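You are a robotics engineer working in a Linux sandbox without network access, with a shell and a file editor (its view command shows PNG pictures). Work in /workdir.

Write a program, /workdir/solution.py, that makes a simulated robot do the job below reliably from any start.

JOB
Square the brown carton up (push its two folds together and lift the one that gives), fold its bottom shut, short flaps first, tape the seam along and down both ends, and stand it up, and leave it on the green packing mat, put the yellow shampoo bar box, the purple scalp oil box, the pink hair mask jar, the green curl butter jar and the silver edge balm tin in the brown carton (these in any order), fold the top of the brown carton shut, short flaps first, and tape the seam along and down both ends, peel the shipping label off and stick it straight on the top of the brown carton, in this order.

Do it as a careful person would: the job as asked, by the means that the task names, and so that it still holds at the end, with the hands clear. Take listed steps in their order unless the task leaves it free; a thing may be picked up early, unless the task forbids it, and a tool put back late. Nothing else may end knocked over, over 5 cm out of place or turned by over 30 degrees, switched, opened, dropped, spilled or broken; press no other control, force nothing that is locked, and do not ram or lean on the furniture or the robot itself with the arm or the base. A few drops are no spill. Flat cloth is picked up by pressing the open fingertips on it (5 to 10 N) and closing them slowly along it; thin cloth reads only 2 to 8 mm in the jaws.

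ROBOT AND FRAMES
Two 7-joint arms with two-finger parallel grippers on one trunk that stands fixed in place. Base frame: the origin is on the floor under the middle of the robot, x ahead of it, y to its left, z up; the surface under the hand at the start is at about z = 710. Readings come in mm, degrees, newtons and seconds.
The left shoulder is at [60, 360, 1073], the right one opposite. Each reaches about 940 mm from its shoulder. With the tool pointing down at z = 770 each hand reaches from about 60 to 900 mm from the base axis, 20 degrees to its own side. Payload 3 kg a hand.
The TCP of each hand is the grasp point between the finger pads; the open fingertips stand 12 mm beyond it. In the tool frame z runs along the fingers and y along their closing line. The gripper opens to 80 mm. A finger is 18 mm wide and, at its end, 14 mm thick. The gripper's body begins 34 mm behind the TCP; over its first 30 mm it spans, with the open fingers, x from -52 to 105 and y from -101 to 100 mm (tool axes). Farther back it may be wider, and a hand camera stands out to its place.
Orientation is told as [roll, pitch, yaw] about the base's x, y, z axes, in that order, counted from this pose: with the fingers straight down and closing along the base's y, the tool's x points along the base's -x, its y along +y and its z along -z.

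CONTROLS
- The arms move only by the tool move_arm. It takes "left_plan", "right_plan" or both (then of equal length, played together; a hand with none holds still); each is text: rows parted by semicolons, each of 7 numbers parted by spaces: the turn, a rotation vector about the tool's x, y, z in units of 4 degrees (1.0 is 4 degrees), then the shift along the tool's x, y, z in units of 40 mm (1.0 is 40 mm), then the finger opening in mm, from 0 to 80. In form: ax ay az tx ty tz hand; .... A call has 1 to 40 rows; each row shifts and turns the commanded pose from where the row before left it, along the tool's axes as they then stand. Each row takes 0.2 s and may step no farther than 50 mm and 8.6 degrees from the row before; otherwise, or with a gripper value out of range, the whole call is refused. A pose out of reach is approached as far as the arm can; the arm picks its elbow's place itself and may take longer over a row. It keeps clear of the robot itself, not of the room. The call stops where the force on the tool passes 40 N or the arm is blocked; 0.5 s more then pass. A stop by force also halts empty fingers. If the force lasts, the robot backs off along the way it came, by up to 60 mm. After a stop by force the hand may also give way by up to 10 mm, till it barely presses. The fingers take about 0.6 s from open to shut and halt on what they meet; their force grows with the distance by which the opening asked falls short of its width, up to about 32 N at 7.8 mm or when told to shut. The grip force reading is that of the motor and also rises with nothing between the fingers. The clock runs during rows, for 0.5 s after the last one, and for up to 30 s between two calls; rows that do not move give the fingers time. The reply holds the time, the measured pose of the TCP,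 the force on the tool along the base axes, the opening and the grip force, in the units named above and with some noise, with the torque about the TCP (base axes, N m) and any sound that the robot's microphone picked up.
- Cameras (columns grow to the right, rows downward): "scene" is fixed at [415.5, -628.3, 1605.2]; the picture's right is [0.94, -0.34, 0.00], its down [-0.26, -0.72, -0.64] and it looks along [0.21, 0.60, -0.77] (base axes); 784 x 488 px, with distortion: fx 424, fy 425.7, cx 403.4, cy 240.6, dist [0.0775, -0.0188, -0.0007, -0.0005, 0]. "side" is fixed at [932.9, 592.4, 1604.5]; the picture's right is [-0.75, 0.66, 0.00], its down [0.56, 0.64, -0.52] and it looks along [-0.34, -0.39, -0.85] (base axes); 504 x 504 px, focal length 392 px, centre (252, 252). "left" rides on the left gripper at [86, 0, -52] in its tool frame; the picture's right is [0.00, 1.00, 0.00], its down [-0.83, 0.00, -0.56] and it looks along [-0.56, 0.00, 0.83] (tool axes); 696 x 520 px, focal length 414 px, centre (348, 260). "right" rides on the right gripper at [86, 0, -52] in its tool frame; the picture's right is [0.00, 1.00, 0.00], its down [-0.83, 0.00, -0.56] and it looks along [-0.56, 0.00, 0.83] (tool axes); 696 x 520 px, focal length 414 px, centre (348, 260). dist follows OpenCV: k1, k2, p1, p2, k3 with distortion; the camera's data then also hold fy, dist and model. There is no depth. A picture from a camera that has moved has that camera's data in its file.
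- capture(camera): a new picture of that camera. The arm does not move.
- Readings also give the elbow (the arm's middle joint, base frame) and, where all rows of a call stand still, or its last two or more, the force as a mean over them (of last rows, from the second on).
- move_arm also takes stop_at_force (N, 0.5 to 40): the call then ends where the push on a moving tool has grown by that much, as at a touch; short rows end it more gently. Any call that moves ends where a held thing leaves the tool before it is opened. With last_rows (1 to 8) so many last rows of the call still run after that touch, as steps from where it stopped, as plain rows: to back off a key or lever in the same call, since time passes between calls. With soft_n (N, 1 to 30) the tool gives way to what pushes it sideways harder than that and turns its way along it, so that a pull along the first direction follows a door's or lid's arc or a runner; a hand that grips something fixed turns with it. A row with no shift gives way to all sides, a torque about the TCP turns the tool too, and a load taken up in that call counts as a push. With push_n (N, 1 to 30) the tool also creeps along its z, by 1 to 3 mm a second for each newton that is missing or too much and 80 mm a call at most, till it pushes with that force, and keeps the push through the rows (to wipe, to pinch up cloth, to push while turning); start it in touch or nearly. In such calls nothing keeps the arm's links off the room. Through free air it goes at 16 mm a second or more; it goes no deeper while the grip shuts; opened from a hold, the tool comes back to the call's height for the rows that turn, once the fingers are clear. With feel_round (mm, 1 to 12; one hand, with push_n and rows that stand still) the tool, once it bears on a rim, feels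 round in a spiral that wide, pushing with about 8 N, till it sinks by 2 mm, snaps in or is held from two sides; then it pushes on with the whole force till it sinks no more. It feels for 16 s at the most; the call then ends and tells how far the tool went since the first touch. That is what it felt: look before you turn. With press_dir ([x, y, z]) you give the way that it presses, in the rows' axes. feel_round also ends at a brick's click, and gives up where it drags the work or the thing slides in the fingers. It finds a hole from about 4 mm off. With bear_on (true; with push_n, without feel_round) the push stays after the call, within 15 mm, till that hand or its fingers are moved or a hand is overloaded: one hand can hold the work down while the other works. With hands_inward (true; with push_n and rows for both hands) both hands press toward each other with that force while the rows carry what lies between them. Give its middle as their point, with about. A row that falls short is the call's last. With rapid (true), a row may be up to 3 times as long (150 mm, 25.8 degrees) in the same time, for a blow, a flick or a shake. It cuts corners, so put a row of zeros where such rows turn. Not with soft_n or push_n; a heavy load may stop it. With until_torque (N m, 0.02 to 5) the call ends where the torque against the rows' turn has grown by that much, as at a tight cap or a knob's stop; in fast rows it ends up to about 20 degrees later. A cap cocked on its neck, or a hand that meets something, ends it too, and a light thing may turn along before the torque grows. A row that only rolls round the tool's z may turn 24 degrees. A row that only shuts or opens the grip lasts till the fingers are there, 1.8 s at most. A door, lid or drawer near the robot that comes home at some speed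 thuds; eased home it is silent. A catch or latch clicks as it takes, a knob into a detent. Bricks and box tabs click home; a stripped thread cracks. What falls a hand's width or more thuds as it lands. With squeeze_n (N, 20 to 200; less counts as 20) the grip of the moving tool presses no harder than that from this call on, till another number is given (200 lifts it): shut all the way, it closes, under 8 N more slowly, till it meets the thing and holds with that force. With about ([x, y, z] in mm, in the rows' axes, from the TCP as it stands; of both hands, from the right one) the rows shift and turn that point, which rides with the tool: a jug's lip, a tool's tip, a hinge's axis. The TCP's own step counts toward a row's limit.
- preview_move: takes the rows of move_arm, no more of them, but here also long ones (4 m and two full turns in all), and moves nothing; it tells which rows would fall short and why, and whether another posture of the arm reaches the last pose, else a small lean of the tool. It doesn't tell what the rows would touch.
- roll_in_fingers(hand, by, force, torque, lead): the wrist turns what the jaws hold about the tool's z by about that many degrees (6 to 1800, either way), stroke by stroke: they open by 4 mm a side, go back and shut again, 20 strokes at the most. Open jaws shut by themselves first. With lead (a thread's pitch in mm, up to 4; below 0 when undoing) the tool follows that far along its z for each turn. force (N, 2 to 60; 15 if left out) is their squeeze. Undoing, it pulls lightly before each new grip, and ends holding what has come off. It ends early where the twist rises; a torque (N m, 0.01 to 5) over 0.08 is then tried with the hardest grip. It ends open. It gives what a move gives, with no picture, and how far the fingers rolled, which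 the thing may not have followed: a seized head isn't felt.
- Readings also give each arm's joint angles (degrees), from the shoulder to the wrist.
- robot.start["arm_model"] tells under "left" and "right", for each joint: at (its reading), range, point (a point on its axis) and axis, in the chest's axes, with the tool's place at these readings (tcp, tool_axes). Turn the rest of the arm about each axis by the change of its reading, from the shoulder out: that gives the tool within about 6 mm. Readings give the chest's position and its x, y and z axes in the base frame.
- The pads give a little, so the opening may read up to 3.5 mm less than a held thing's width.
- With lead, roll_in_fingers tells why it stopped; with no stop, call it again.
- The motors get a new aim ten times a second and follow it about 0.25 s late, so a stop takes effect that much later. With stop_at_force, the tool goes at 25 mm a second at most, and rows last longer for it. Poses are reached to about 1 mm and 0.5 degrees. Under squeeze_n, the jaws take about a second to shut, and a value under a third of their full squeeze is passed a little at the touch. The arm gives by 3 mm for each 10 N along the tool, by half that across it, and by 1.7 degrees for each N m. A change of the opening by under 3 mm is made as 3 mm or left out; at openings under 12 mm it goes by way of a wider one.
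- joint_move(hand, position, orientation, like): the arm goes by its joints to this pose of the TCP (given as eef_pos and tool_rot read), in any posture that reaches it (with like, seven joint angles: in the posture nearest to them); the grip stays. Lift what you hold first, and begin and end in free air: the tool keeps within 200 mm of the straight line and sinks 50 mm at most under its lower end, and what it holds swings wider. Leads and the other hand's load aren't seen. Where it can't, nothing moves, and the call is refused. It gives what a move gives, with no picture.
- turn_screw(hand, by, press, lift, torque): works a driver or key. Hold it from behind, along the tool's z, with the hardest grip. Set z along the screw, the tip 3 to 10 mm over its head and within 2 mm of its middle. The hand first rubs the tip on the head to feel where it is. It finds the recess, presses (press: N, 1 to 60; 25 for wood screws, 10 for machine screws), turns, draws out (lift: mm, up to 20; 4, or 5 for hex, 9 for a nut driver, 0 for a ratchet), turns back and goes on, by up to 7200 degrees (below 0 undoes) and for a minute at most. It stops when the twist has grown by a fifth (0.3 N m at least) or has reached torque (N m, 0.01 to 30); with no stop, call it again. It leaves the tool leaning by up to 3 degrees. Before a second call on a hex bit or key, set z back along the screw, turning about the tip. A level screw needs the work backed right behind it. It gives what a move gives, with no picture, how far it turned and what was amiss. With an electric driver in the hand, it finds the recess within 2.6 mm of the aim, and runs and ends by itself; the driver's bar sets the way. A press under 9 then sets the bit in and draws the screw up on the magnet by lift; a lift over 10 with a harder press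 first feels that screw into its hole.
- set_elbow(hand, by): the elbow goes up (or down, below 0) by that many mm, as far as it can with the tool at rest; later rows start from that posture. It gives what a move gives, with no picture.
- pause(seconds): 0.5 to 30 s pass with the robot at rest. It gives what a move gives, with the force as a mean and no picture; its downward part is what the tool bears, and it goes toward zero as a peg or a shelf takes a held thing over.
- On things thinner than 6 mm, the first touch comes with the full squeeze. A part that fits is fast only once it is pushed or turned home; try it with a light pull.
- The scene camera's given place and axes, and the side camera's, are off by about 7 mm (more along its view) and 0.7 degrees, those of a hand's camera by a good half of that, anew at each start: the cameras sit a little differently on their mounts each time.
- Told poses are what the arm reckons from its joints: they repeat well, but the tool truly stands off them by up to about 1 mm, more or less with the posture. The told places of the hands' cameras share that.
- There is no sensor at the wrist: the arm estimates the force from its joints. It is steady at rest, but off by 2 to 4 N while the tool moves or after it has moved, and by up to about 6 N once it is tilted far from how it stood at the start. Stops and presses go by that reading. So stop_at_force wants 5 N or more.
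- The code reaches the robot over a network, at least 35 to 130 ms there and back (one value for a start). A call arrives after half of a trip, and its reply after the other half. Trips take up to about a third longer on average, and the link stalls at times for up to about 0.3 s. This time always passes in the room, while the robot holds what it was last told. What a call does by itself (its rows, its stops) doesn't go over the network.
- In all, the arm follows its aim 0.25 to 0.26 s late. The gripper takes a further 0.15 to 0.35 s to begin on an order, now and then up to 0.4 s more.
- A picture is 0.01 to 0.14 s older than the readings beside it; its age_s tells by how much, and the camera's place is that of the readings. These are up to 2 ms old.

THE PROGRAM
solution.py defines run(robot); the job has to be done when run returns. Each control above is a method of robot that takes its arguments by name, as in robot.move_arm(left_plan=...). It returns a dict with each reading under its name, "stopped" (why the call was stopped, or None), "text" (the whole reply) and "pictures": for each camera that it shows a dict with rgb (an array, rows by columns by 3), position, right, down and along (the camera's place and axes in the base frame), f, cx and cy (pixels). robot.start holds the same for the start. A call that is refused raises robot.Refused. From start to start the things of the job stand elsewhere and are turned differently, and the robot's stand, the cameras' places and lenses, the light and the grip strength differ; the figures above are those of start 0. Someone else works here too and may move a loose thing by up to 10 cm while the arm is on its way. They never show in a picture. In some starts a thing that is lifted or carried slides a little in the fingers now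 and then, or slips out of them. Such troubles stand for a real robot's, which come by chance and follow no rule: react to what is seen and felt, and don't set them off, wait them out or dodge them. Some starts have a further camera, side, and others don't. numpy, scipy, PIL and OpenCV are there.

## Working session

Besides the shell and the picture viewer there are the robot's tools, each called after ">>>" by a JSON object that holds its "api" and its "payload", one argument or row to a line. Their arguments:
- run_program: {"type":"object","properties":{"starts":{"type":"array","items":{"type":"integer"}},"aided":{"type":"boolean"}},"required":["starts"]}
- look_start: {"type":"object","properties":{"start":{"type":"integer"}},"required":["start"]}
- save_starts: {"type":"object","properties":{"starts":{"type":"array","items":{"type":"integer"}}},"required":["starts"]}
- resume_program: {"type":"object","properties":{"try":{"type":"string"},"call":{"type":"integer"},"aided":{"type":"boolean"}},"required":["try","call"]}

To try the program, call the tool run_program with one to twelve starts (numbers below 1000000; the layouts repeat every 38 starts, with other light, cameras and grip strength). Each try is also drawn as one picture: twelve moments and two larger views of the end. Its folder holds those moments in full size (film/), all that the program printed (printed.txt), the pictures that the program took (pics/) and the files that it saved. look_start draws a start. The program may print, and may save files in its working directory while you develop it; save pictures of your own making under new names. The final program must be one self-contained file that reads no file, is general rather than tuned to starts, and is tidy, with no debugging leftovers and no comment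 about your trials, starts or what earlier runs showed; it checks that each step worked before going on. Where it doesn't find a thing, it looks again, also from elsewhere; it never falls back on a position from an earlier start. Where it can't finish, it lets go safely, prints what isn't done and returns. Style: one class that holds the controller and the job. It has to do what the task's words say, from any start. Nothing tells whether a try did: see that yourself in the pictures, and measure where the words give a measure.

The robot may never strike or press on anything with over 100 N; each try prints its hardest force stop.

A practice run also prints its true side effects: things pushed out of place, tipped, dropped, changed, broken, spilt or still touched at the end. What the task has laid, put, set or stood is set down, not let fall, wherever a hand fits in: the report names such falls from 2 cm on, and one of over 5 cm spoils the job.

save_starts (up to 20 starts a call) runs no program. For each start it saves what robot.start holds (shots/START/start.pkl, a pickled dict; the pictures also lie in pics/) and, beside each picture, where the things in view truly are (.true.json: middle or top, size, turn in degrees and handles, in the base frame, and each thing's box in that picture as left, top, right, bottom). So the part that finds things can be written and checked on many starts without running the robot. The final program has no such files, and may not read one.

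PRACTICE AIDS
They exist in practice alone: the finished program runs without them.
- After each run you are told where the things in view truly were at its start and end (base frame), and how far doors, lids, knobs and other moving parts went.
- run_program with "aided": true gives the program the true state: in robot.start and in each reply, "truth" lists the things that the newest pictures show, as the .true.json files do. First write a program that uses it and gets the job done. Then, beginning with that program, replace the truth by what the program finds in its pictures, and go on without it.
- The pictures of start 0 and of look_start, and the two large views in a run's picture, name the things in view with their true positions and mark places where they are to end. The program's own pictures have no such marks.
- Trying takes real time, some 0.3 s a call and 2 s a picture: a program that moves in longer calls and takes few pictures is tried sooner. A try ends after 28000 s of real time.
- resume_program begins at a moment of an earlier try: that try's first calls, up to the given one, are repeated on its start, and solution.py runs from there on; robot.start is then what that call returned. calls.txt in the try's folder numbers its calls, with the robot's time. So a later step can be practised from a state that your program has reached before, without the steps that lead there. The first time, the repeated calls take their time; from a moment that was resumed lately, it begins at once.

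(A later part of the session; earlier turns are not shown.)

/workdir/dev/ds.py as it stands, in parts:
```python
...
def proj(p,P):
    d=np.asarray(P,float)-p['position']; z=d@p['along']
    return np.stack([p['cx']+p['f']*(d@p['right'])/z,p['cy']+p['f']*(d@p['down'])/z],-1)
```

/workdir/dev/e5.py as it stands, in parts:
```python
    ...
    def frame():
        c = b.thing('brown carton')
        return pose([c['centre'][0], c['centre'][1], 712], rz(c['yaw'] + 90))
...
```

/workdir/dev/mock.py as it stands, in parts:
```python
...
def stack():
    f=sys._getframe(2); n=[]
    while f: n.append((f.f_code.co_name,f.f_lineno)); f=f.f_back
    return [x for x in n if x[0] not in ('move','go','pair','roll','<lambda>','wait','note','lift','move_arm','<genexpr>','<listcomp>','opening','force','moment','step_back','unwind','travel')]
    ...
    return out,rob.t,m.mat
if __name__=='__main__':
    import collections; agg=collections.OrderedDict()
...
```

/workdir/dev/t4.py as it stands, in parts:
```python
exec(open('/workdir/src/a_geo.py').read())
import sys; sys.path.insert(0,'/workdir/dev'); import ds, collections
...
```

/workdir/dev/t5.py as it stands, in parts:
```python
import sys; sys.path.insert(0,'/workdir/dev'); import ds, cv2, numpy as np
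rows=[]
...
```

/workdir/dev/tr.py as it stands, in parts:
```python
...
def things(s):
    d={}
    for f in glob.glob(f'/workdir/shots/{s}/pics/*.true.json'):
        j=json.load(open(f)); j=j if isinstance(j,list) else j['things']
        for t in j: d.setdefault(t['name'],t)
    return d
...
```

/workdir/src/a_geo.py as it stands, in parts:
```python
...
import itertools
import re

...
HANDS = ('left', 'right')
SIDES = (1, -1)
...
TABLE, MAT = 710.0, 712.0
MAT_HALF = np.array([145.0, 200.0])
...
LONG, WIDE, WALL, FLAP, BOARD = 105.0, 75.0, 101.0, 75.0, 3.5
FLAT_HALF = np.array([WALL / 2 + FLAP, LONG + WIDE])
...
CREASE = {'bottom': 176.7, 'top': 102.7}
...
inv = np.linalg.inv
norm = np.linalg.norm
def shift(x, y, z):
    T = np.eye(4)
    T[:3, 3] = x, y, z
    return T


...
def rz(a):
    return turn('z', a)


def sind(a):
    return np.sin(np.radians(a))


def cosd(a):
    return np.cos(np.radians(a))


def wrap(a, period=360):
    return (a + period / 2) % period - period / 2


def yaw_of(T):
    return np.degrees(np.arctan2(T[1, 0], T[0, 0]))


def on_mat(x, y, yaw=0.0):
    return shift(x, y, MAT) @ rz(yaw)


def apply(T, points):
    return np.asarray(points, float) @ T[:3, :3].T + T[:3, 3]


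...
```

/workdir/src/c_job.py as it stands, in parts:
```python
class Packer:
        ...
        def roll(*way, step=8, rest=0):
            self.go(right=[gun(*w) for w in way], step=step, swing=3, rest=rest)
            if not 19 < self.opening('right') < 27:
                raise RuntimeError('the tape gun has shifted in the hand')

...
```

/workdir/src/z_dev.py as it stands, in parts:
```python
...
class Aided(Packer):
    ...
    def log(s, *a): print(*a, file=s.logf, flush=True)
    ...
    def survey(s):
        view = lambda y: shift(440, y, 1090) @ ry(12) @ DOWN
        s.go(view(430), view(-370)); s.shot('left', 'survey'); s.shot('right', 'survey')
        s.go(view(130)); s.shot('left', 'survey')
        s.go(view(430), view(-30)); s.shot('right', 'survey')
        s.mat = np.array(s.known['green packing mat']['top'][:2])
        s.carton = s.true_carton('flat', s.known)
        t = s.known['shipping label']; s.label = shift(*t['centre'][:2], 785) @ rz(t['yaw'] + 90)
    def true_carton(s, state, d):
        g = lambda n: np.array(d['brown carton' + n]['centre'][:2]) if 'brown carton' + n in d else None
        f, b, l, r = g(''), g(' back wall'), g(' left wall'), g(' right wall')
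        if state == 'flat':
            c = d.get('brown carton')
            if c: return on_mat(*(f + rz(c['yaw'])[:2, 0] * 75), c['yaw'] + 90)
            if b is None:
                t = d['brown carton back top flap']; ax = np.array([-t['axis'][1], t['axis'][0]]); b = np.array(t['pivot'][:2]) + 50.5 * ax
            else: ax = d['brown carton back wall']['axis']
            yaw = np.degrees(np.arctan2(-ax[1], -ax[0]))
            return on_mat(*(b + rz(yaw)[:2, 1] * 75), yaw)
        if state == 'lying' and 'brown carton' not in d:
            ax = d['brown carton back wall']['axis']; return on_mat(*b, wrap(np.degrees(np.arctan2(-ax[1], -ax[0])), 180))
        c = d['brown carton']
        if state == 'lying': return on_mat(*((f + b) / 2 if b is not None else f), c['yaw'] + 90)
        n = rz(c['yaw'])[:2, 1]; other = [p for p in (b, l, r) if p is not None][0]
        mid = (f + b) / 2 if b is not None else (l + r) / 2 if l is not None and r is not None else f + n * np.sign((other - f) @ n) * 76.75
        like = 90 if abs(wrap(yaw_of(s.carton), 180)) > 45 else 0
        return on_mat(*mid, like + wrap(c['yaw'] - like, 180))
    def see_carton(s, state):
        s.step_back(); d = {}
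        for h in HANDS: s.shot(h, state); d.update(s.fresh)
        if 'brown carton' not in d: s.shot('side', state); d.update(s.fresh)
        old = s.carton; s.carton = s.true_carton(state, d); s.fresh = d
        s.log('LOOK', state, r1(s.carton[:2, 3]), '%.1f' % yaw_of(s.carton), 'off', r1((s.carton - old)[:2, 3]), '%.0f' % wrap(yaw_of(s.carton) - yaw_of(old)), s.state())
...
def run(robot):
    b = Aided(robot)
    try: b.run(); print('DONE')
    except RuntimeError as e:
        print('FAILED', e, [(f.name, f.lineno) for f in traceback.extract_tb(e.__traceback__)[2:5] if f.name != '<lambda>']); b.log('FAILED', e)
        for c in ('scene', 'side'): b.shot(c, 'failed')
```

View /workdir/v/m.png

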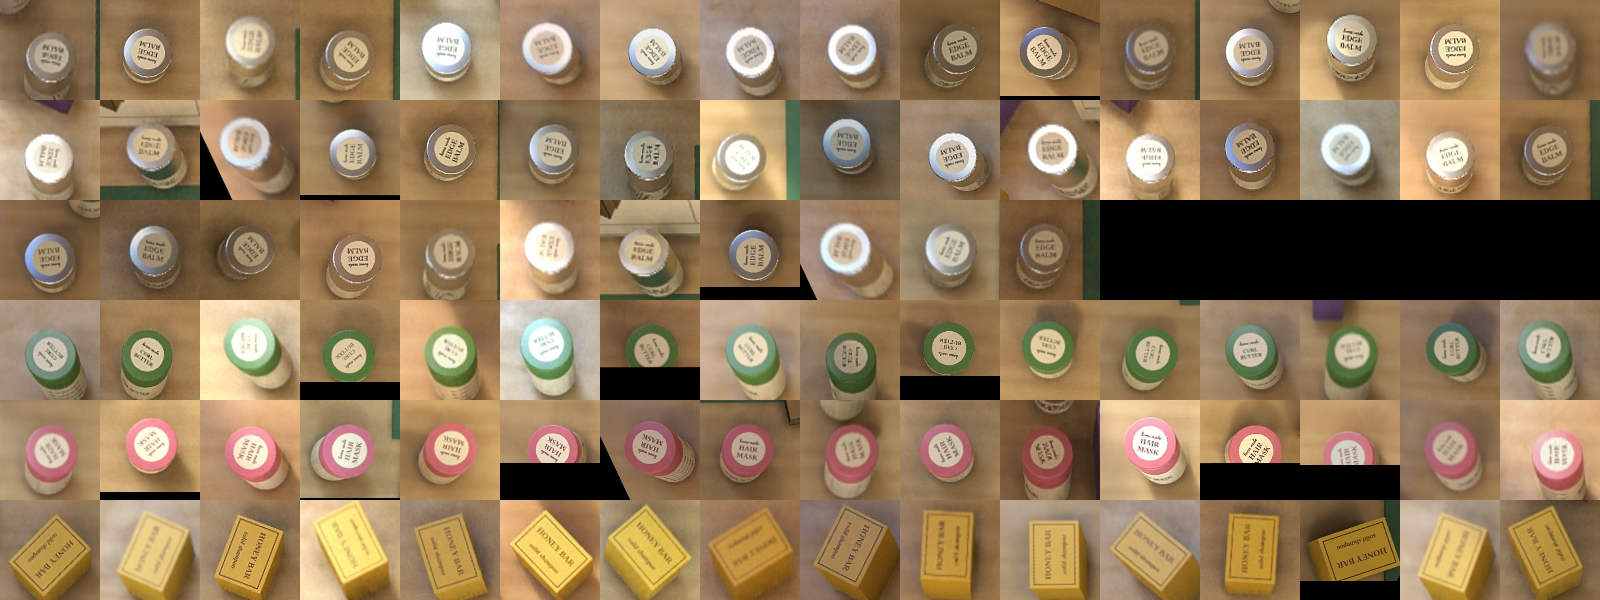

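```bash
cd /workdir && sed -i 's/^import re$/import re\nfrom types import SimpleNamespace/' src/a_geo.py && cat > src/b_vision.py <<'E'


# ---------------------------------------------------------------------- pictures


def read_picture(picture):
    """A hand camera's picture as brightness and two hues, all logarithmic so that the light only shifts them."""
    rgb = cv2.GaussianBlur(np.asarray(picture['rgb'], np.float32), (0, 0), 1.0)
    red, green, blue = np.moveaxis(np.log(rgb + 4), 2, 0)
    told = shift(*picture['position'])
    told[:3, :3] = Rotation.from_matrix(np.c_[picture['right'], picture['down'], picture['along']]).as_matrix()
    rows, columns = np.indices(red.shape)
    fingers = (rows > picture['cy'] + 112) & (np.abs(columns - picture['cx']) > 108)
    warmth, tint = red - blue, 2 * green - red - blue
    wood = (warmth > 0.25) & (warmth < 1.1) & (np.abs(tint - 0.15) < 0.25)
    if wood.mean() > 0.1:
        tint = tint - np.median(tint[wood]) + 0.15
    return SimpleNamespace(told=told, pose=told, f=picture['f'], centre=np.array([picture['cx'], picture['cy']]) - 0.5, rgb=rgb,
                           light=np.log(rgb.mean(2) + 4), warmth=warmth, tint=tint, free=np.float32(~fingers))


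def all_of(*margins):
    """Evidence from -1 to 1 that all of these margins are positive."""
    return np.clip(np.minimum.reduce(margins) / 0.08, -1, 1).astype(np.float32)


def colour(view, name):
    warmth, tint = view.warmth, view.tint
    if name == 'green':
        return all_of(tint - warmth * 0.8 + 0.05, tint - 0.25, warmth + 0.35)
    if name == 'yellow':
        return all_of(tint - 0.33, warmth - tint + 0.05, 1.5 - warmth)
    if name == 'purple':
        return all_of(-0.17 - tint, 0.3 - warmth)
    if name == 'pink':
        return all_of(-0.17 - tint, warmth - 0.22, 1.05 - warmth)
    if name == 'red':
        return all_of(-0.25 - tint, warmth - 0.9)
    return all_of(warmth - 1.3 + 0.5 * np.abs(tint - 0.15) - 0.1)


def project(view, points):
    local = apply(inv(view.pose), points)
    return (view.centre + view.f * local[..., :2] / np.maximum(local[..., 2:], 1)).astype(np.float32)


def sample(view, image, points):
    """The image where these points (rows by columns by 3) show; 0 outside it and behind the fingers."""
    pixels = project(view, points)
    inside = cv2.remap(view.free, pixels, None, cv2.INTER_LINEAR) > 0.99
    return cv2.remap(np.float32(image), pixels, None, cv2.INTER_LINEAR) * inside


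def plan_view(view, image, middle, half, z, scale=1.0):
    """The image laid out on the level plane at height z: rows along x, columns along y, scale mm apart."""
    corner = np.asarray(middle, float)[:2] - half
    size = np.int32(2 * np.ones(2) * half / scale) + 1
    grid = np.moveaxis(np.indices(size), 0, 2) * scale + corner
    values = sample(view, image, np.dstack([grid, np.full(size, z)]))
    return SimpleNamespace(eye=view.pose[:3, 3], corner=corner, z=z, scale=scale, grid=grid, values=values)


def outline(plan, parts):
    """The cells of a plan view that these convex parts, each given by its corners, hide from the camera."""
    mask = np.zeros(plan.values.shape, np.uint8)
    for points in parts:
        rays = points - plan.eye
        spots = plan.eye[:2] + rays[:, :2] * (plan.z - plan.eye[2]) / np.minimum(rays[:, 2:], -20)
        hull = cv2.convexHull(np.int32((spots - plan.corner)[:, ::-1] * 16 / plan.scale))
        cv2.fillConvexPoly(mask, hull, 1, shift=4)
    return mask


def cover(plans, parts):
    """The evidence under the outline of these parts, in square mm."""
    return sum(cv2.sumElems(cv2.bitwise_and(p.values, p.values, mask=outline(p, parts)))[0] * p.scale ** 2 for p in plans)


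def climb(score, start, strides, halvings=5):
    """Pattern search. Returns the best score and where it was found."""
    at, strides = np.array(start, float), np.array(strides, float)
    best = score(at)
    for _ in range(halvings + 1):
        for _ in range(12):
            before = best
            for stride in np.diag(strides)[strides > 0]:
                for sign in SIDES:
                    value = score(at + sign * stride)
                    if value > best:
                        best, at = value, at + sign * stride
                        break
            if best == before:
                break
        strides = strides / 2
    return best, at


def cuboid(xs, ys, zs):
    return np.array(list(itertools.product(xs, ys, zs)), float)


def cylinder(x, y, radius, zs):
    return np.array([(x + radius * cosd(a), y + radius * sind(a), z) for a in range(0, 360, 15) for z in zs])


def along_lines(view, lines, offsets, count=20):
    """The brightness along these lines and beside them: lines by offsets (in pixels) by points."""
    ends = project(view, np.asarray(lines, float))
    way = ends[:, 1] - ends[:, 0]
    normal = way[:, ::-1] * [1, -1] / np.maximum(norm(way, axis=1, keepdims=True), 1e-6)
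    points = ends[:, None, :1] + np.linspace(0.08, 0.92, count)[:, None] * way[:, None, None]
    points = (points + np.reshape(offsets, (-1, 1, 1)) * normal[:, None, None]).reshape(-1, count, 2).astype(np.float32)
    light = cv2.remap(view.light, points, None, cv2.INTER_LINEAR)
    light[cv2.remap(view.free, points, None, cv2.INTER_LINEAR) < 0.99] = np.nan
    return light.reshape(len(ends), len(offsets), count)


def edge_strength(view, lines):
    """From 0 to 1 for each line: how much of it lies on an edge in the picture."""
    light = along_lines(view, lines, (-2, 0, 2))
    return np.nan_to_num(np.minimum((light.max(1) - light.min(1)) / 0.15, 1)).mean(1)


# ---------------------------------------------------------------------- the mat, and the cameras' mounts


def find_mat(views):
    """The middle of the mat, from what green shows inside its border and not outside it; None if too little does."""
    plans = [plan_view(v, colour(v, 'green') > 0, (680, 60), np.array([400, 520]), MAT, 4.0) for v in views]
    green = np.max([p.values for p in plans], 0)
    inner, border, outer = (cv2.boxFilter(green, -1, tuple(np.int32(MAT_HALF[::-1] / 4 + grow) * 2 + 1), normalize=False,
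                                          borderType=cv2.BORDER_CONSTANT) for grow in (-4, 0, 4))
    score = (border - inner) - 2 * (outer - border) + 0.1 * inner
    best = np.unravel_index(score.argmax(), score.shape)
    return plans[0].grid[best] if border[best] > 400 else None


def mat_edges(view, mat, parts):
    """Where the mat's edges show beside the parts: rows of the ray in the camera's frame, the axis and the side."""
    hidden = plan_view(view, view.free, mat, MAT_HALF + 30, MAT, 2.0)
    covered = cv2.dilate(outline(hidden, parts), np.ones((9, 9)))
    offsets = np.arange(-14, 14.1, 0.5)
    rows = []
    for axis, side in itertools.product((0, 1), SIDES):
        for along in np.arange(18 - MAT_HALF[1 - axis], MAT_HALF[1 - axis] - 17, 14):
            points = np.tile([*mat, MAT - 0.5], (len(offsets), 1))
            points[:, axis] += side * (MAT_HALF[axis] + offsets)
            points[:, 1 - axis] += along
            green = sample(view, view.greenness, points[None])[0]
            inside, outside = np.median(green[:8]), np.median(green[-8:])
            if not green.all() or inside < 3 or outside > -3 or covered[tuple(np.int32((points[28, :2] - hidden.corner) / 2))]:
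                continue
            share = np.clip((green - outside) / (inside - outside) * 1.6 - 0.3, 0, 1)
            if share[:10].min() > 0.6 and share[-10:].max() < 0.4:
                local = apply(inv(view.pose), points[0] + (share.sum() - 0.5) * (points[1] - points[0]))
                rows.append([*local / norm(local), axis, side])
    return np.reshape(rows, (-1, 5))


def mount(values):
    T = shift(*values[:3])
    T[:3, :3] = Rotation.from_rotvec(np.radians(values[3:6])).as_matrix()
    return T


def calibrate(sightings, mat):
    """The middle of the mat and the error of each camera's mount that make all sightings of the mat's edges agree."""
    def misfit(p):
        mounts = {'left': mount(p[2:8]), 'right': mount(p[8:])}
        gaps = []
        for hand, told, rows in sightings:
            pose = told @ mounts[hand]
            rays, axis = rows[:, :3] @ pose[:3, :3].T, np.int32(rows[:, 3])
            spots = pose[:3, 3] + rays * (MAT - 0.5 - pose[2, 3]) / rays[:, 2:]
            gap = (spots[np.arange(len(axis)), axis] - p[axis] - rows[:, 4] * MAT_HALF[axis]) * rays[:, 2] ** 2
            gaps.append(0.5 * gap / (1 + (gap / 1.5) ** 2) ** 0.25)
        return np.concatenate(gaps + [(p[:2] - mat) / 30, p[2:] / np.tile([3, 3, 4, 0.4, 0.4, 0.4], 2)])

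    p = least_squares(misfit, np.r_[mat, np.zeros(12)], max_nfev=20).x
    return p[:2], {'left': mount(p[2:8]), 'right': mount(p[8:])}


# ---------------------------------------------------------------------- the carton


def flap_corners(end, axis, side, angle):
    """Crease, tip, tip, crease of a short (axis 0) or long (axis 1) flap that is folded in by this angle."""
    out, half = (LONG, WIDE) if axis == 0 else (WIDE, LONG)
    crease = CREASE[end] - (4 if axis == 0 else 0)
    corners = np.array([(side * (out + BOARD * cosd(angle) - r * sind(angle)), s * (half - 2), crease + r * cosd(angle) + BOARD * sind(angle))
                        for r, s in ((0, -1), (FLAP, -1), (FLAP, 1), (0, 1))])
    return corners if axis == 0 else corners[:, [1, 0, 2]]


def carton_parts(shape, skew=0.0, bend=0.0):
    """The carton as convex parts in its own frame. The shape is 'flat', 'lying' or (end up, short flaps, long flaps)."""
    if shape == 'flat':
        return [cuboid(FLAT_HALF[0] * np.array(SIDES), FLAT_HALF[1] * np.array(SIDES), (0, 10))]
    if shape == 'lying':
        box = cuboid(FLAT_HALF[0] * np.array(SIDES), (LONG + BOARD) * np.array(SIDES), (0, 2 * (WIDE + BOARD)))
        return [box + np.outer(box[:, 2] - WIDE - BOARD, [0, sind(skew), 0])]
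    end, shorts, longs = shape
    parts = [cuboid((LONG + BOARD) * np.array(SIDES), (WIDE + BOARD) * np.array(SIDES), (0, CREASE[end]))]
    parts += [flap_corners(end, axis, side, angle) for axis, angle in enumerate((shorts + bend, longs)) for side in SIDES if angle < 45]
    return [p + np.outer(p[:, 1], [sind(skew), 0, 0]) for p in parts]


def placed(T, parts):
    return [apply(T, p) for p in parts]


def off_mat(views, mat, scale):
    """Plan views of the mat, positive where something hides it."""
    return [plan_view(v, -colour(v, 'green'), mat, MAT_HALF - 3, MAT, scale) for v in views]


def misfit_of(plans, score):
    """The share of the mat on which an outline with this score is wrong."""
    hidden = sum(np.maximum(p.values, 0).sum() * p.scale ** 2 for p in plans)
    return (hidden - score) / (len(plans) * 4 * MAT_HALF.prod())


def fit_carton(views, mat, shape, starts):
    """The misfit, place and skew of the carton whose outline best covers what is hidden of the mat."""
    def score(plans):
        return lambda p: cover(plans, placed(on_mat(*p[:3]), carton_parts(shape, *p[3:]))) - 3 * p[3] ** 2 - 0.5 * p[4] ** 2

    rough, fine = off_mat(views, mat, 3.0), off_mat(views, mat, 1.0)
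    tries = [climb(score(rough), (*T[:2, 3], yaw_of(T), 0, 0), (16, 16, 6, 0, 0), 2) for T in starts]
    best, p = climb(score(fine), max(tries, key=lambda t: t[0])[1], (4, 4, 2, 2 * (shape != 'flat'), 6 * (shape[1:2] < (-45,) if len(shape) == 3 else 0)), 3)
    return misfit_of(fine, best), on_mat(*p[:3]), p[3]


def flat_marks(views, place):
    """How plainly the two slits, and the outline, of the flat carton show at this place."""
    x, y = FLAT_HALF
    slits = [[(s * (x - FLAP), LONG - WIDE + d, 11), (s * x, LONG - WIDE + d, 11)] for s in SIDES for d in (-4, -2, 0, 2, 4)]
    corners = [(x, y, 9), (x, -y, 9), (-x, -y, 9), (-x, y, 9)]
    dark, rim = [], []
    for view in views:
        light = along_lines(view, apply(place, slits), (-7, 0, 7))
        dark.append(np.nan_to_num(np.minimum((np.minimum(light[:, 0], light[:, 2]) - light[:, 1]) / 0.25, 1)).mean(1).reshape(2, -1).max(1))
        rim.append(edge_strength(view, apply(place, list(zip(corners, np.roll(corners, 1, 0))))))
    return np.max(dark, 0).mean() + 0.5 * np.max(rim, 0).mean()


def find_flat(views, mat):
    """The marks' score and the place of the flat carton, wherever it lies on or partly on the mat."""
    rough = off_mat(views, mat, 4.0)
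    hidden = np.max([p.values for p in rough], 0) > 0
    middle = rough[0].grid[hidden].mean(0) if hidden.any() else mat
    found = []
    for yaw in range(0, 180, 20):
        _, p = climb(lambda p: cover(rough, placed(on_mat(*p), carton_parts('flat'))), (*middle, yaw), (32, 32, 8), 3)
        if all(norm(p[:2] - q[:2]) > 10 or abs(wrap(p[2] - q[2], 180)) > 4 for q in found):
            found.append(p)
    fits = [fit_carton(views, mat, 'flat', [on_mat(*p)]) for p in found]
    rated = [(flat_marks(views, T @ rz(a)) - 12 * misfit, T @ rz(a)) for misfit, T, _ in fits for a in (0, 180)]
    return max(rated, key=lambda r: r[0])


def facing_flap(view, place, skew, end):
    """How far the flap on the camera's side is folded in."""
    eye = apply(inv(place), view.pose[:3, 3])
    axis = int(abs(eye[1]) > abs(eye[0]))
    angles = np.arange(-100, 112, 2)
    corners = np.array([flap_corners(end, axis, np.sign(eye[axis]), a) for a in angles])
    corners[..., 0] += corners[..., 1] * sind(skew)
    lines = apply(place, np.stack([corners[:, :3], corners[:, 1:]], 2)).reshape(-1, 2, 3)
    return angles[(edge_strength(view, lines).reshape(-1, 3) @ [1, 1.5, 1]).argmax()]
E
python - <<'E'
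s=open('/workdir/src/b_vision.py').read()
s=s.replace("light=np.log(rgb.mean(2) + 4), warmth=warmth,","light=np.log(rgb.mean(2) + 4), greenness=rgb[..., 1] - rgb[..., 0] + 0.01, warmth=warmth,").replace(" rgb=rgb,\n","\n")
open('/workdir/src/b_vision.py','w').write(s)
E
cat > dev/v1.py <<'E'
exec(open('/workdir/src/a_geo.py').read()); exec(open('/workdir/src/b_vision.py').read())
import sys, time; sys.path.insert(0,'/workdir/dev'); import ds, tr
class Z: pass
src=open('/workdir/src/z_dev.py').read(); a=src.index('    def true_carton'); b=src.index('    def see_carton'); exec('class Z:\n'+src[a:b])
def fl(T,end):
    g=lambda n: T.get('brown carton %s %s flap'%(n,end),{}).get('now')
    return [g(n) for n in ('left','right','front','back')]
def shape_of(tag,T,seen_top):
    if tag in('flat','lying'): return tag
    end='top' if tag in('open','wide') or 'top' in tag else 'bottom'
    f=fl(T,end); sh=[x for x in f[:2] if x is not None]; lo=[x for x in f[2:] if x is not None]
    s=np.mean(sh) if sh else 90; l=np.mean(lo) if lo else 0
    return (end, -82 if s<-45 else 0 if s<30 else 90, -12 if l<-6 else 0 if l<30 else 52 if l<70 else 90)
if __name__=='__main__':
  for r in sys.argv[1:]:
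    D=ds.run(r); s=int(r.split('start')[1]); TT=tr.things(s); tm=np.array(TT['green packing mat']['top'][:2])
    for d in D: d['v']=read_picture(d['pic'])
    sv=[d for d in D if d['tag']=='survey']; t0=time.time()
    mat=find_mat([d['v'] for d in sv]); m0=mat-tm
    sc,C=find_flat([d['v'] for d in sv],mat); sight=[]
    def add(ds_,parts):
        global mat,mounts
        for d in ds_: sight.append((d['hand'],d['v'].told,mat_edges(d['v'],mat,parts)))
        mat,mounts=calibrate(sight,mat)
        for d in D: d['v'].pose=d['v'].told@mounts[d['hand']]
    add(sv,placed(C,carton_parts('flat'))); sc,C=find_flat([d['v'] for d in sv],mat)
    z=Z(); K={}
    for d in sv: K.update(d['T'])
    G=z.true_carton('flat',K); f1=lambda v:' '.join('%.1f'%x for x in v)
    print(r,'mat0',f1(m0),'mat',f1(mat-tm),'flat %.2f'%sc,f1(np.r_[(C-G)[:2,3],wrap(yaw_of(C)-yaw_of(G))]),'t %.1f'%(time.time()-t0))
    P=[(a,b) for a,b in zip(D,D[1:]) if a['hand']=='left' and b['hand']=='right' and a['tag']==b['tag'] and a['tag']!='survey']; o=[]
    for a,b in P:
        T={**a['T'],**b['T']}; z.carton=a['guess']; tag=a['tag']
        try: G=z.true_carton(tag,T)
        except Exception: continue
        sh=shape_of(tag,T,0); vs=[a['v'],b['v']]; t0=time.time()
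        mis,C,sk=fit_carton(vs,mat,sh,[a['guess']])
        if len(sight)<12: add((a,b),placed(C,carton_parts(sh))); mis,C,sk=fit_carton(vs,mat,sh,[C])
        e=np.r_[(C-G)[:2,3],wrap(yaw_of(C)-yaw_of(G),180)]; x=''
        if len(sh)==3:
            f=fl(T,sh[0]); f=f[:2] if abs(wrap(yaw_of(C),180))>45 else f[2:]
            x=' %s/%s'%([int(facing_flap(v,C,sk,sh[0])) for v in vs],[None if q is None else int(q) for q in f])
        o.append('%s %s s%.0f m%.0f%s'%(tag[:8],f1(e),sk,mis*1000,x.replace(', ',',')))
    print(' | '.join(o)); print('  mat',f1(mat-tm),[f1(np.r_[M[:3,3],Rotation.from_matrix(M[:3,:3]).as_rotvec(degrees=True)]) for M in mounts.values()],'t %.1f'%(time.time()-t0))
E
python dev/v1.py 067_start6 064_start20
```

```text
067_start6 mat0 10.0 3.0 mat 7.1 0.2 flat 1.27 3.6 -2.4 -0.8 t 1.6
flat 4.0 2.0 -1.0 s0 m10 | flat -6.0 1.0 -0.5 s0 m13 | flat -1.1 -1.4 0.5 s0 m9 | flat -0.5 -1.0 0.0 s0 m20 | lying -1.0 2.5 2.0 s0 m14 | tube -0.5 0.5 1.0 s2 m11 [4,6]/[0,0] | tube -1.5 1.0 1.0 s0 m8 [94,80]/[93,92] | tube -1.0 1.0 -0.5 s2 m10 [4,8]/[0,0] | bottom-r -1.5 -1.5 -0.5 s3 m13 [52,52]/[51,51] | bottom-s -2.5 0.5 -1.0 s2 m12 [82,-54]/[90,90] | open 0.5 -0.5 0.0 s-2 m12 [2,6]/[0,0] | open 1.0 -1.0 -0.5 s-1 m9 [2,6]/[0,0] | wide -0.5 3.0 0.2 s-2 m9 [-78,-76]/[-77,-82] | wide 0.0 3.0 0.8 s-2 m8 [-78,-76]/[-76,-82] | wide 0.0 3.5 1.0 s-2 m7 [-78,-76]/[-76,-82] | wide 0.5 3.5 0.8 s-2 m8 [-80,-76]/[-76,-82] | wide 0.0 3.5 0.8 s-2 m7 [-78,-76]/[-76,-82] | wide 0.0 3.5 1.0 s-2 m29 [-78,-76]/[-76,-82] | open -1.0 1.0 -1.0 s-0 m15 [12,12]/[7,8] | open -1.0 0.5 -1.0 s-1 m20 [28,80]/[79,46] | open -0.5 1.0 1.0 s-2 m8 [-4,-4]/[-8,-8] | top-roof -1.0 4.5 -0.5 s-4 m22 [50,52]/[52,51] | top-shut -1.5 3.5 -0.2 s-3 m8 [102,-44]/[90,90]
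  mat -0.2 0.4 ['2.5 1.6 7.2 0.2 0.2 0.3', '1.0 -0.5 16.1 0.3 0.3 0.1'] t 0.2
064_start20 mat0 -6.0 -1.0 mat -2.9 -1.1 flat 1.34 -6.2 -2.0 -0.3 t 3.1
flat -3.0 0.2 0.3 s0 m10 | flat -1.1 -0.4 -0.0 s0 m8 | flat 0.8 -2.0 1.0 s0 m12 | lying -1.6 4.5 1.1 s-1 m12 | tube -1.5 1.0 2.0 s1 m7 [4,4]/[0,0] | tube -1.5 1.0 1.2 s0 m4 [90,92]/[88,90] | tube -2.0 -0.5 -0.5 s2 m3 [-100,6]/[0,0] | bottom-r 0.0 1.0 -2.0 s0 m6 [48,50]/[51,51] | bottom-s -2.0 -1.0 -1.2 s0 m6 [-50,100]/[90,90] | open -1.0 0.0 0.5 s-3 m5 [2,2]/[0,0] | open -1.5 1.0 -0.0 s-2 m4 [4,2]/[0,0] | wide -1.0 0.0 0.5 s-2 m5 [-78,-24]/[-80,-80] | wide -1.0 0.5 0.2 s-2 m5 [-78,-22]/[-80,-79] | wide -1.0 0.0 0.0 s-2 m5 [-78,-22]/[-80,-79] | wide -1.0 0.5 0.0 s-2 m5 [-78,-24]/[-80,-79] | wide -0.5 0.0 0.0 s-2 m5 [-78,-12]/[-80,-79] | wide -0.5 0.5 0.0 s-2 m25 [-78,-16]/[-80,-79] | open -1.0 2.0 0.0 s-1 m14 [66,12]/[8,8] | open -1.5 -0.5 0.8 s-4 m15 [40,74]/[74,48] | open -0.5 0.5 0.2 s-2 m6 [-6,-4]/[-7,-8] | top-roof 2.5 2.0 -0.5 s-1 m36 [30,56]/[52,51] | top-shut -1.5 3.0 0.5 s-3 m9 [74,78]/[90,90]
  mat -0.2 0.2 ['0.5 4.6 8.2 -0.1 -0.0 -0.1', '1.8 -0.6 -3.5 0.1 0.1 -0.0'] t 0.2
```

```bash
cd /workdir && cat > dev/v2.py <<'E'
exec(open('/workdir/dev/v1.py').read().split("if __name__")[0])
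runs='055_start0 062_start1 067_start4 067_start6 064_start8 067_start11 064_start19 064_start20 064_start28 067_start33'.split()
def cal(r):
    D=ds.run(r); s=int(r.split('start')[1]); tm=np.array(tr.things(s)['green packing mat']['top'][:2])
    for d in D: d['v']=read_picture(d['pic'])
    sv=[d for d in D if d['tag']=='survey']; mat=tm.copy(); z=Z(); K={}
    for d in sv: K.update(d['T'])
    items=[(d,placed(z.true_carton('flat',K),carton_parts('flat'))) for d in sv]
    for a,b in [(a,b) for a,b in zip(D,D[1:]) if a['hand']=='left' and b['hand']=='right' and a['tag']==b['tag'] and a['tag']!='survey'][:6]:
        T={**a['T'],**b['T']}; z.carton=a['guess']
        try: parts=placed(z.true_carton(a['tag'],T),carton_parts(shape_of(a['tag'],T,0)))
        except Exception: continue
        items+=[(a,parts),(b,parts)]
    for it in range(2):
        sight=[(d['hand'],d['v'].told,mat_edges(d['v'],mat,p)) for d,p in items]; mat,mounts=calibrate(sight,mat)
        for d in D: d['v'].pose=d['v'].told@mounts[d['hand']]
    return D,mat,tm,mounts,sight
if __name__=='__main__':
  crops=[]
  for r in runs:
    D,mat,tm,mounts,sight=cal(r); o=[]
    for h in HANDS:
        d=[d for d in D if d['hand']==h and d['tag']=='survey'][1]; v=d['v']; T=d['tool'][h]; op=d['opening'][h]
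        uv=project(v,apply(T,[(x,s*op/2,12) for s in SIDES for x in (9,-9)])); im=d['pic']['rgb'][:,:,::-1].copy()
        im=cv2.resize(im,None,fx=2,fy=2,interpolation=cv2.INTER_CUBIC)
        for p in uv: cv2.circle(im,tuple(np.int32(p*2+0.5)),3,(0,0,255),-1)
        crops.append(np.hstack([im[740:900,300:460],im[740:900,932:1092]]))
        M=mounts[h]; o.append(r1:=np.round(np.r_[M[:3,3],Rotation.from_matrix(M[:3,:3]).as_rotvec(degrees=True)],1).tolist())
    print(r,np.round(mat-tm,1),o,sum(len(s[2]) for s in sight))
  cv2.imwrite('/workdir/v/m.png',np.vstack([np.hstack(crops[i:i+4]) for i in range(0,20,4)]))
E
python dev/v2.py
```

```text
055_start0 [-0.1  0.4] [[0.3, 1.2, 6.2, -0.3, 0.3, 0.0], [0.3, -0.6, 3.3, -0.1, -0.1, 0.1]] 330
062_start1 [ 0.3 -0.8] [[-2.5, 3.0, -2.0, -0.3, 0.0, 0.3], [-1.2, 2.0, 6.5, -0.0, 0.3, -0.1]] 589
067_start4 [ 0.7 -0.4] [[-1.0, -0.4, 8.1, 0.2, -0.0, -0.4], [-3.2, -1.8, -2.2, -0.1, -0.3, 0.1]] 680
067_start6 [-0.2  0.4] [[2.7, 1.6, 7.2, 0.2, 0.2, 0.3], [0.4, -0.4, 16.1, 0.3, 0.3, 0.1]] 630
064_start8 [ 0.8 -1.2] [[-0.7, 0.0, 5.2, 0.1, 0.1, -0.2], [-2.4, -1.0, 5.6, -0.3, -0.2, 0.2]] 575
067_start11 [-0.2 -0.2] [[1.0, -1.9, -0.2, 0.1, -0.1, -0.1], [0.8, -2.8, -2.5, -0.0, 0.1, 0.1]] 560
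064_start19 [0.6 0.4] [[-0.5, 3.4, 5.0, 0.3, 0.2, -0.7], [-1.6, 2.3, -8.2, -0.1, -0.3, 0.1]] 702
064_start20 [-0.2  0.2] [[0.5, 4.7, 8.1, -0.1, -0.0, -0.1], [2.1, -0.6, -3.5, 0.1, 0.1, -0.0]] 669
064_start28 [ 1.2 -1.8] [[-1.7, 1.2, 3.2, -0.0, -0.2, 0.1], [0.0, 0.8, 0.8, -0.4, -0.1, 0.5]] 590
067_start33 [ 1.3 -0.4] [[-3.2, -4.8, -7.3, 0.1, -0.1, -0.2], [0.9, 0.1, -1.9, 0.2, 0.2, 0.1]] 699
```

View /workdir/v/m.png

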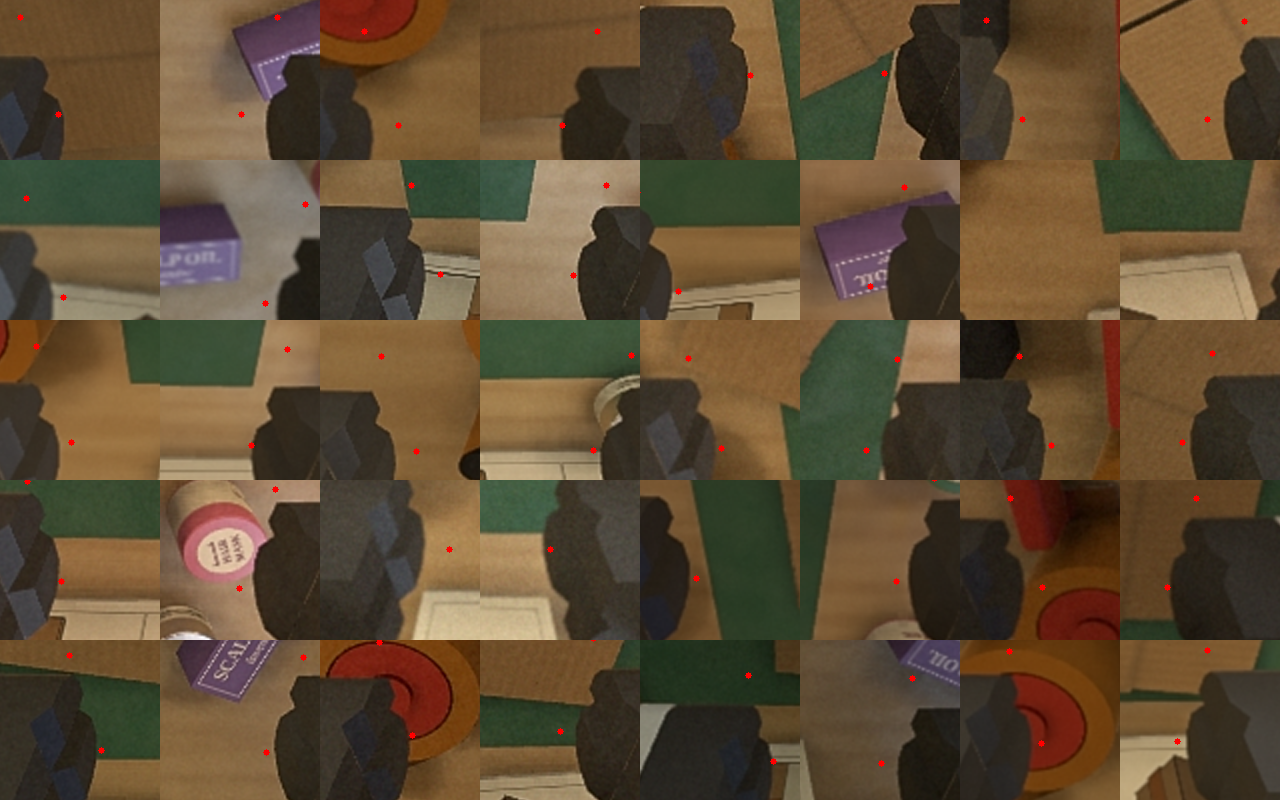

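```bash
cd /workdir && cat > dev/v3.py <<'E'
exec(open('/workdir/dev/v2.py').read().split("if __name__")[0])
def draw(im,v,parts,col):
    for p in parts:
        h=cv2.convexHull(np.int32(project(v,p)*32+8)); cv2.polylines(im,[h],True,col,1,cv2.LINE_AA,4)
ims=[]
for r,tags in (('067_start6',('top-roof','lying')),):
    D,mat,tm,mounts,sight=cal(r); z=Z()
    for tag in tags:
        a,b=[d for d in D if d['tag']==tag][:2]; T={**a['T'],**b['T']}; z.carton=a['guess']; G=z.true_carton(tag,T); sh=shape_of(tag,T,0)
        mis,C,sk=fit_carton([a['v'],b['v']],mat,sh,[a['guess']]); print([(n[13:],t['centre']) for n,t in T.items() if 'wall' in n or n=='brown carton'],C[:2,3],yaw_of(C),sk)
        for d in (a,b):
            im=cv2.resize(d['pic']['rgb'][:,:,::-1],None,fx=2,fy=2,interpolation=cv2.INTER_CUBIC)
            draw(im,d['v'],placed(C,carton_parts(sh,sk)),(0,255,255)); ims.append(cv2.rotate(im,cv2.ROTATE_180)[330:850,300:1100])
cv2.imwrite('/workdir/v/m.png',np.vstack([np.hstack(ims[i:i+2]) for i in (0,2)]))
E
python dev/v3.py
```

```text
Traceback (most recent call last):
  File "/workdir/dev/v3.py", line 1, in <module>
    exec(open('/workdir/dev/v2.py').read().split("if __name__")[0])
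    ~~~~^^^^^^^^^^^^^^^^^^^^^^^^^^^^^^^^^^^^^^^^^^^^^^^^^^^^^^^^^^^
  File "<string>", line 1
    exec(open('/workdir/dev/v1.py').read().split("
                                                 ^
SyntaxError: unterminated string literal (detected at line 1)
```

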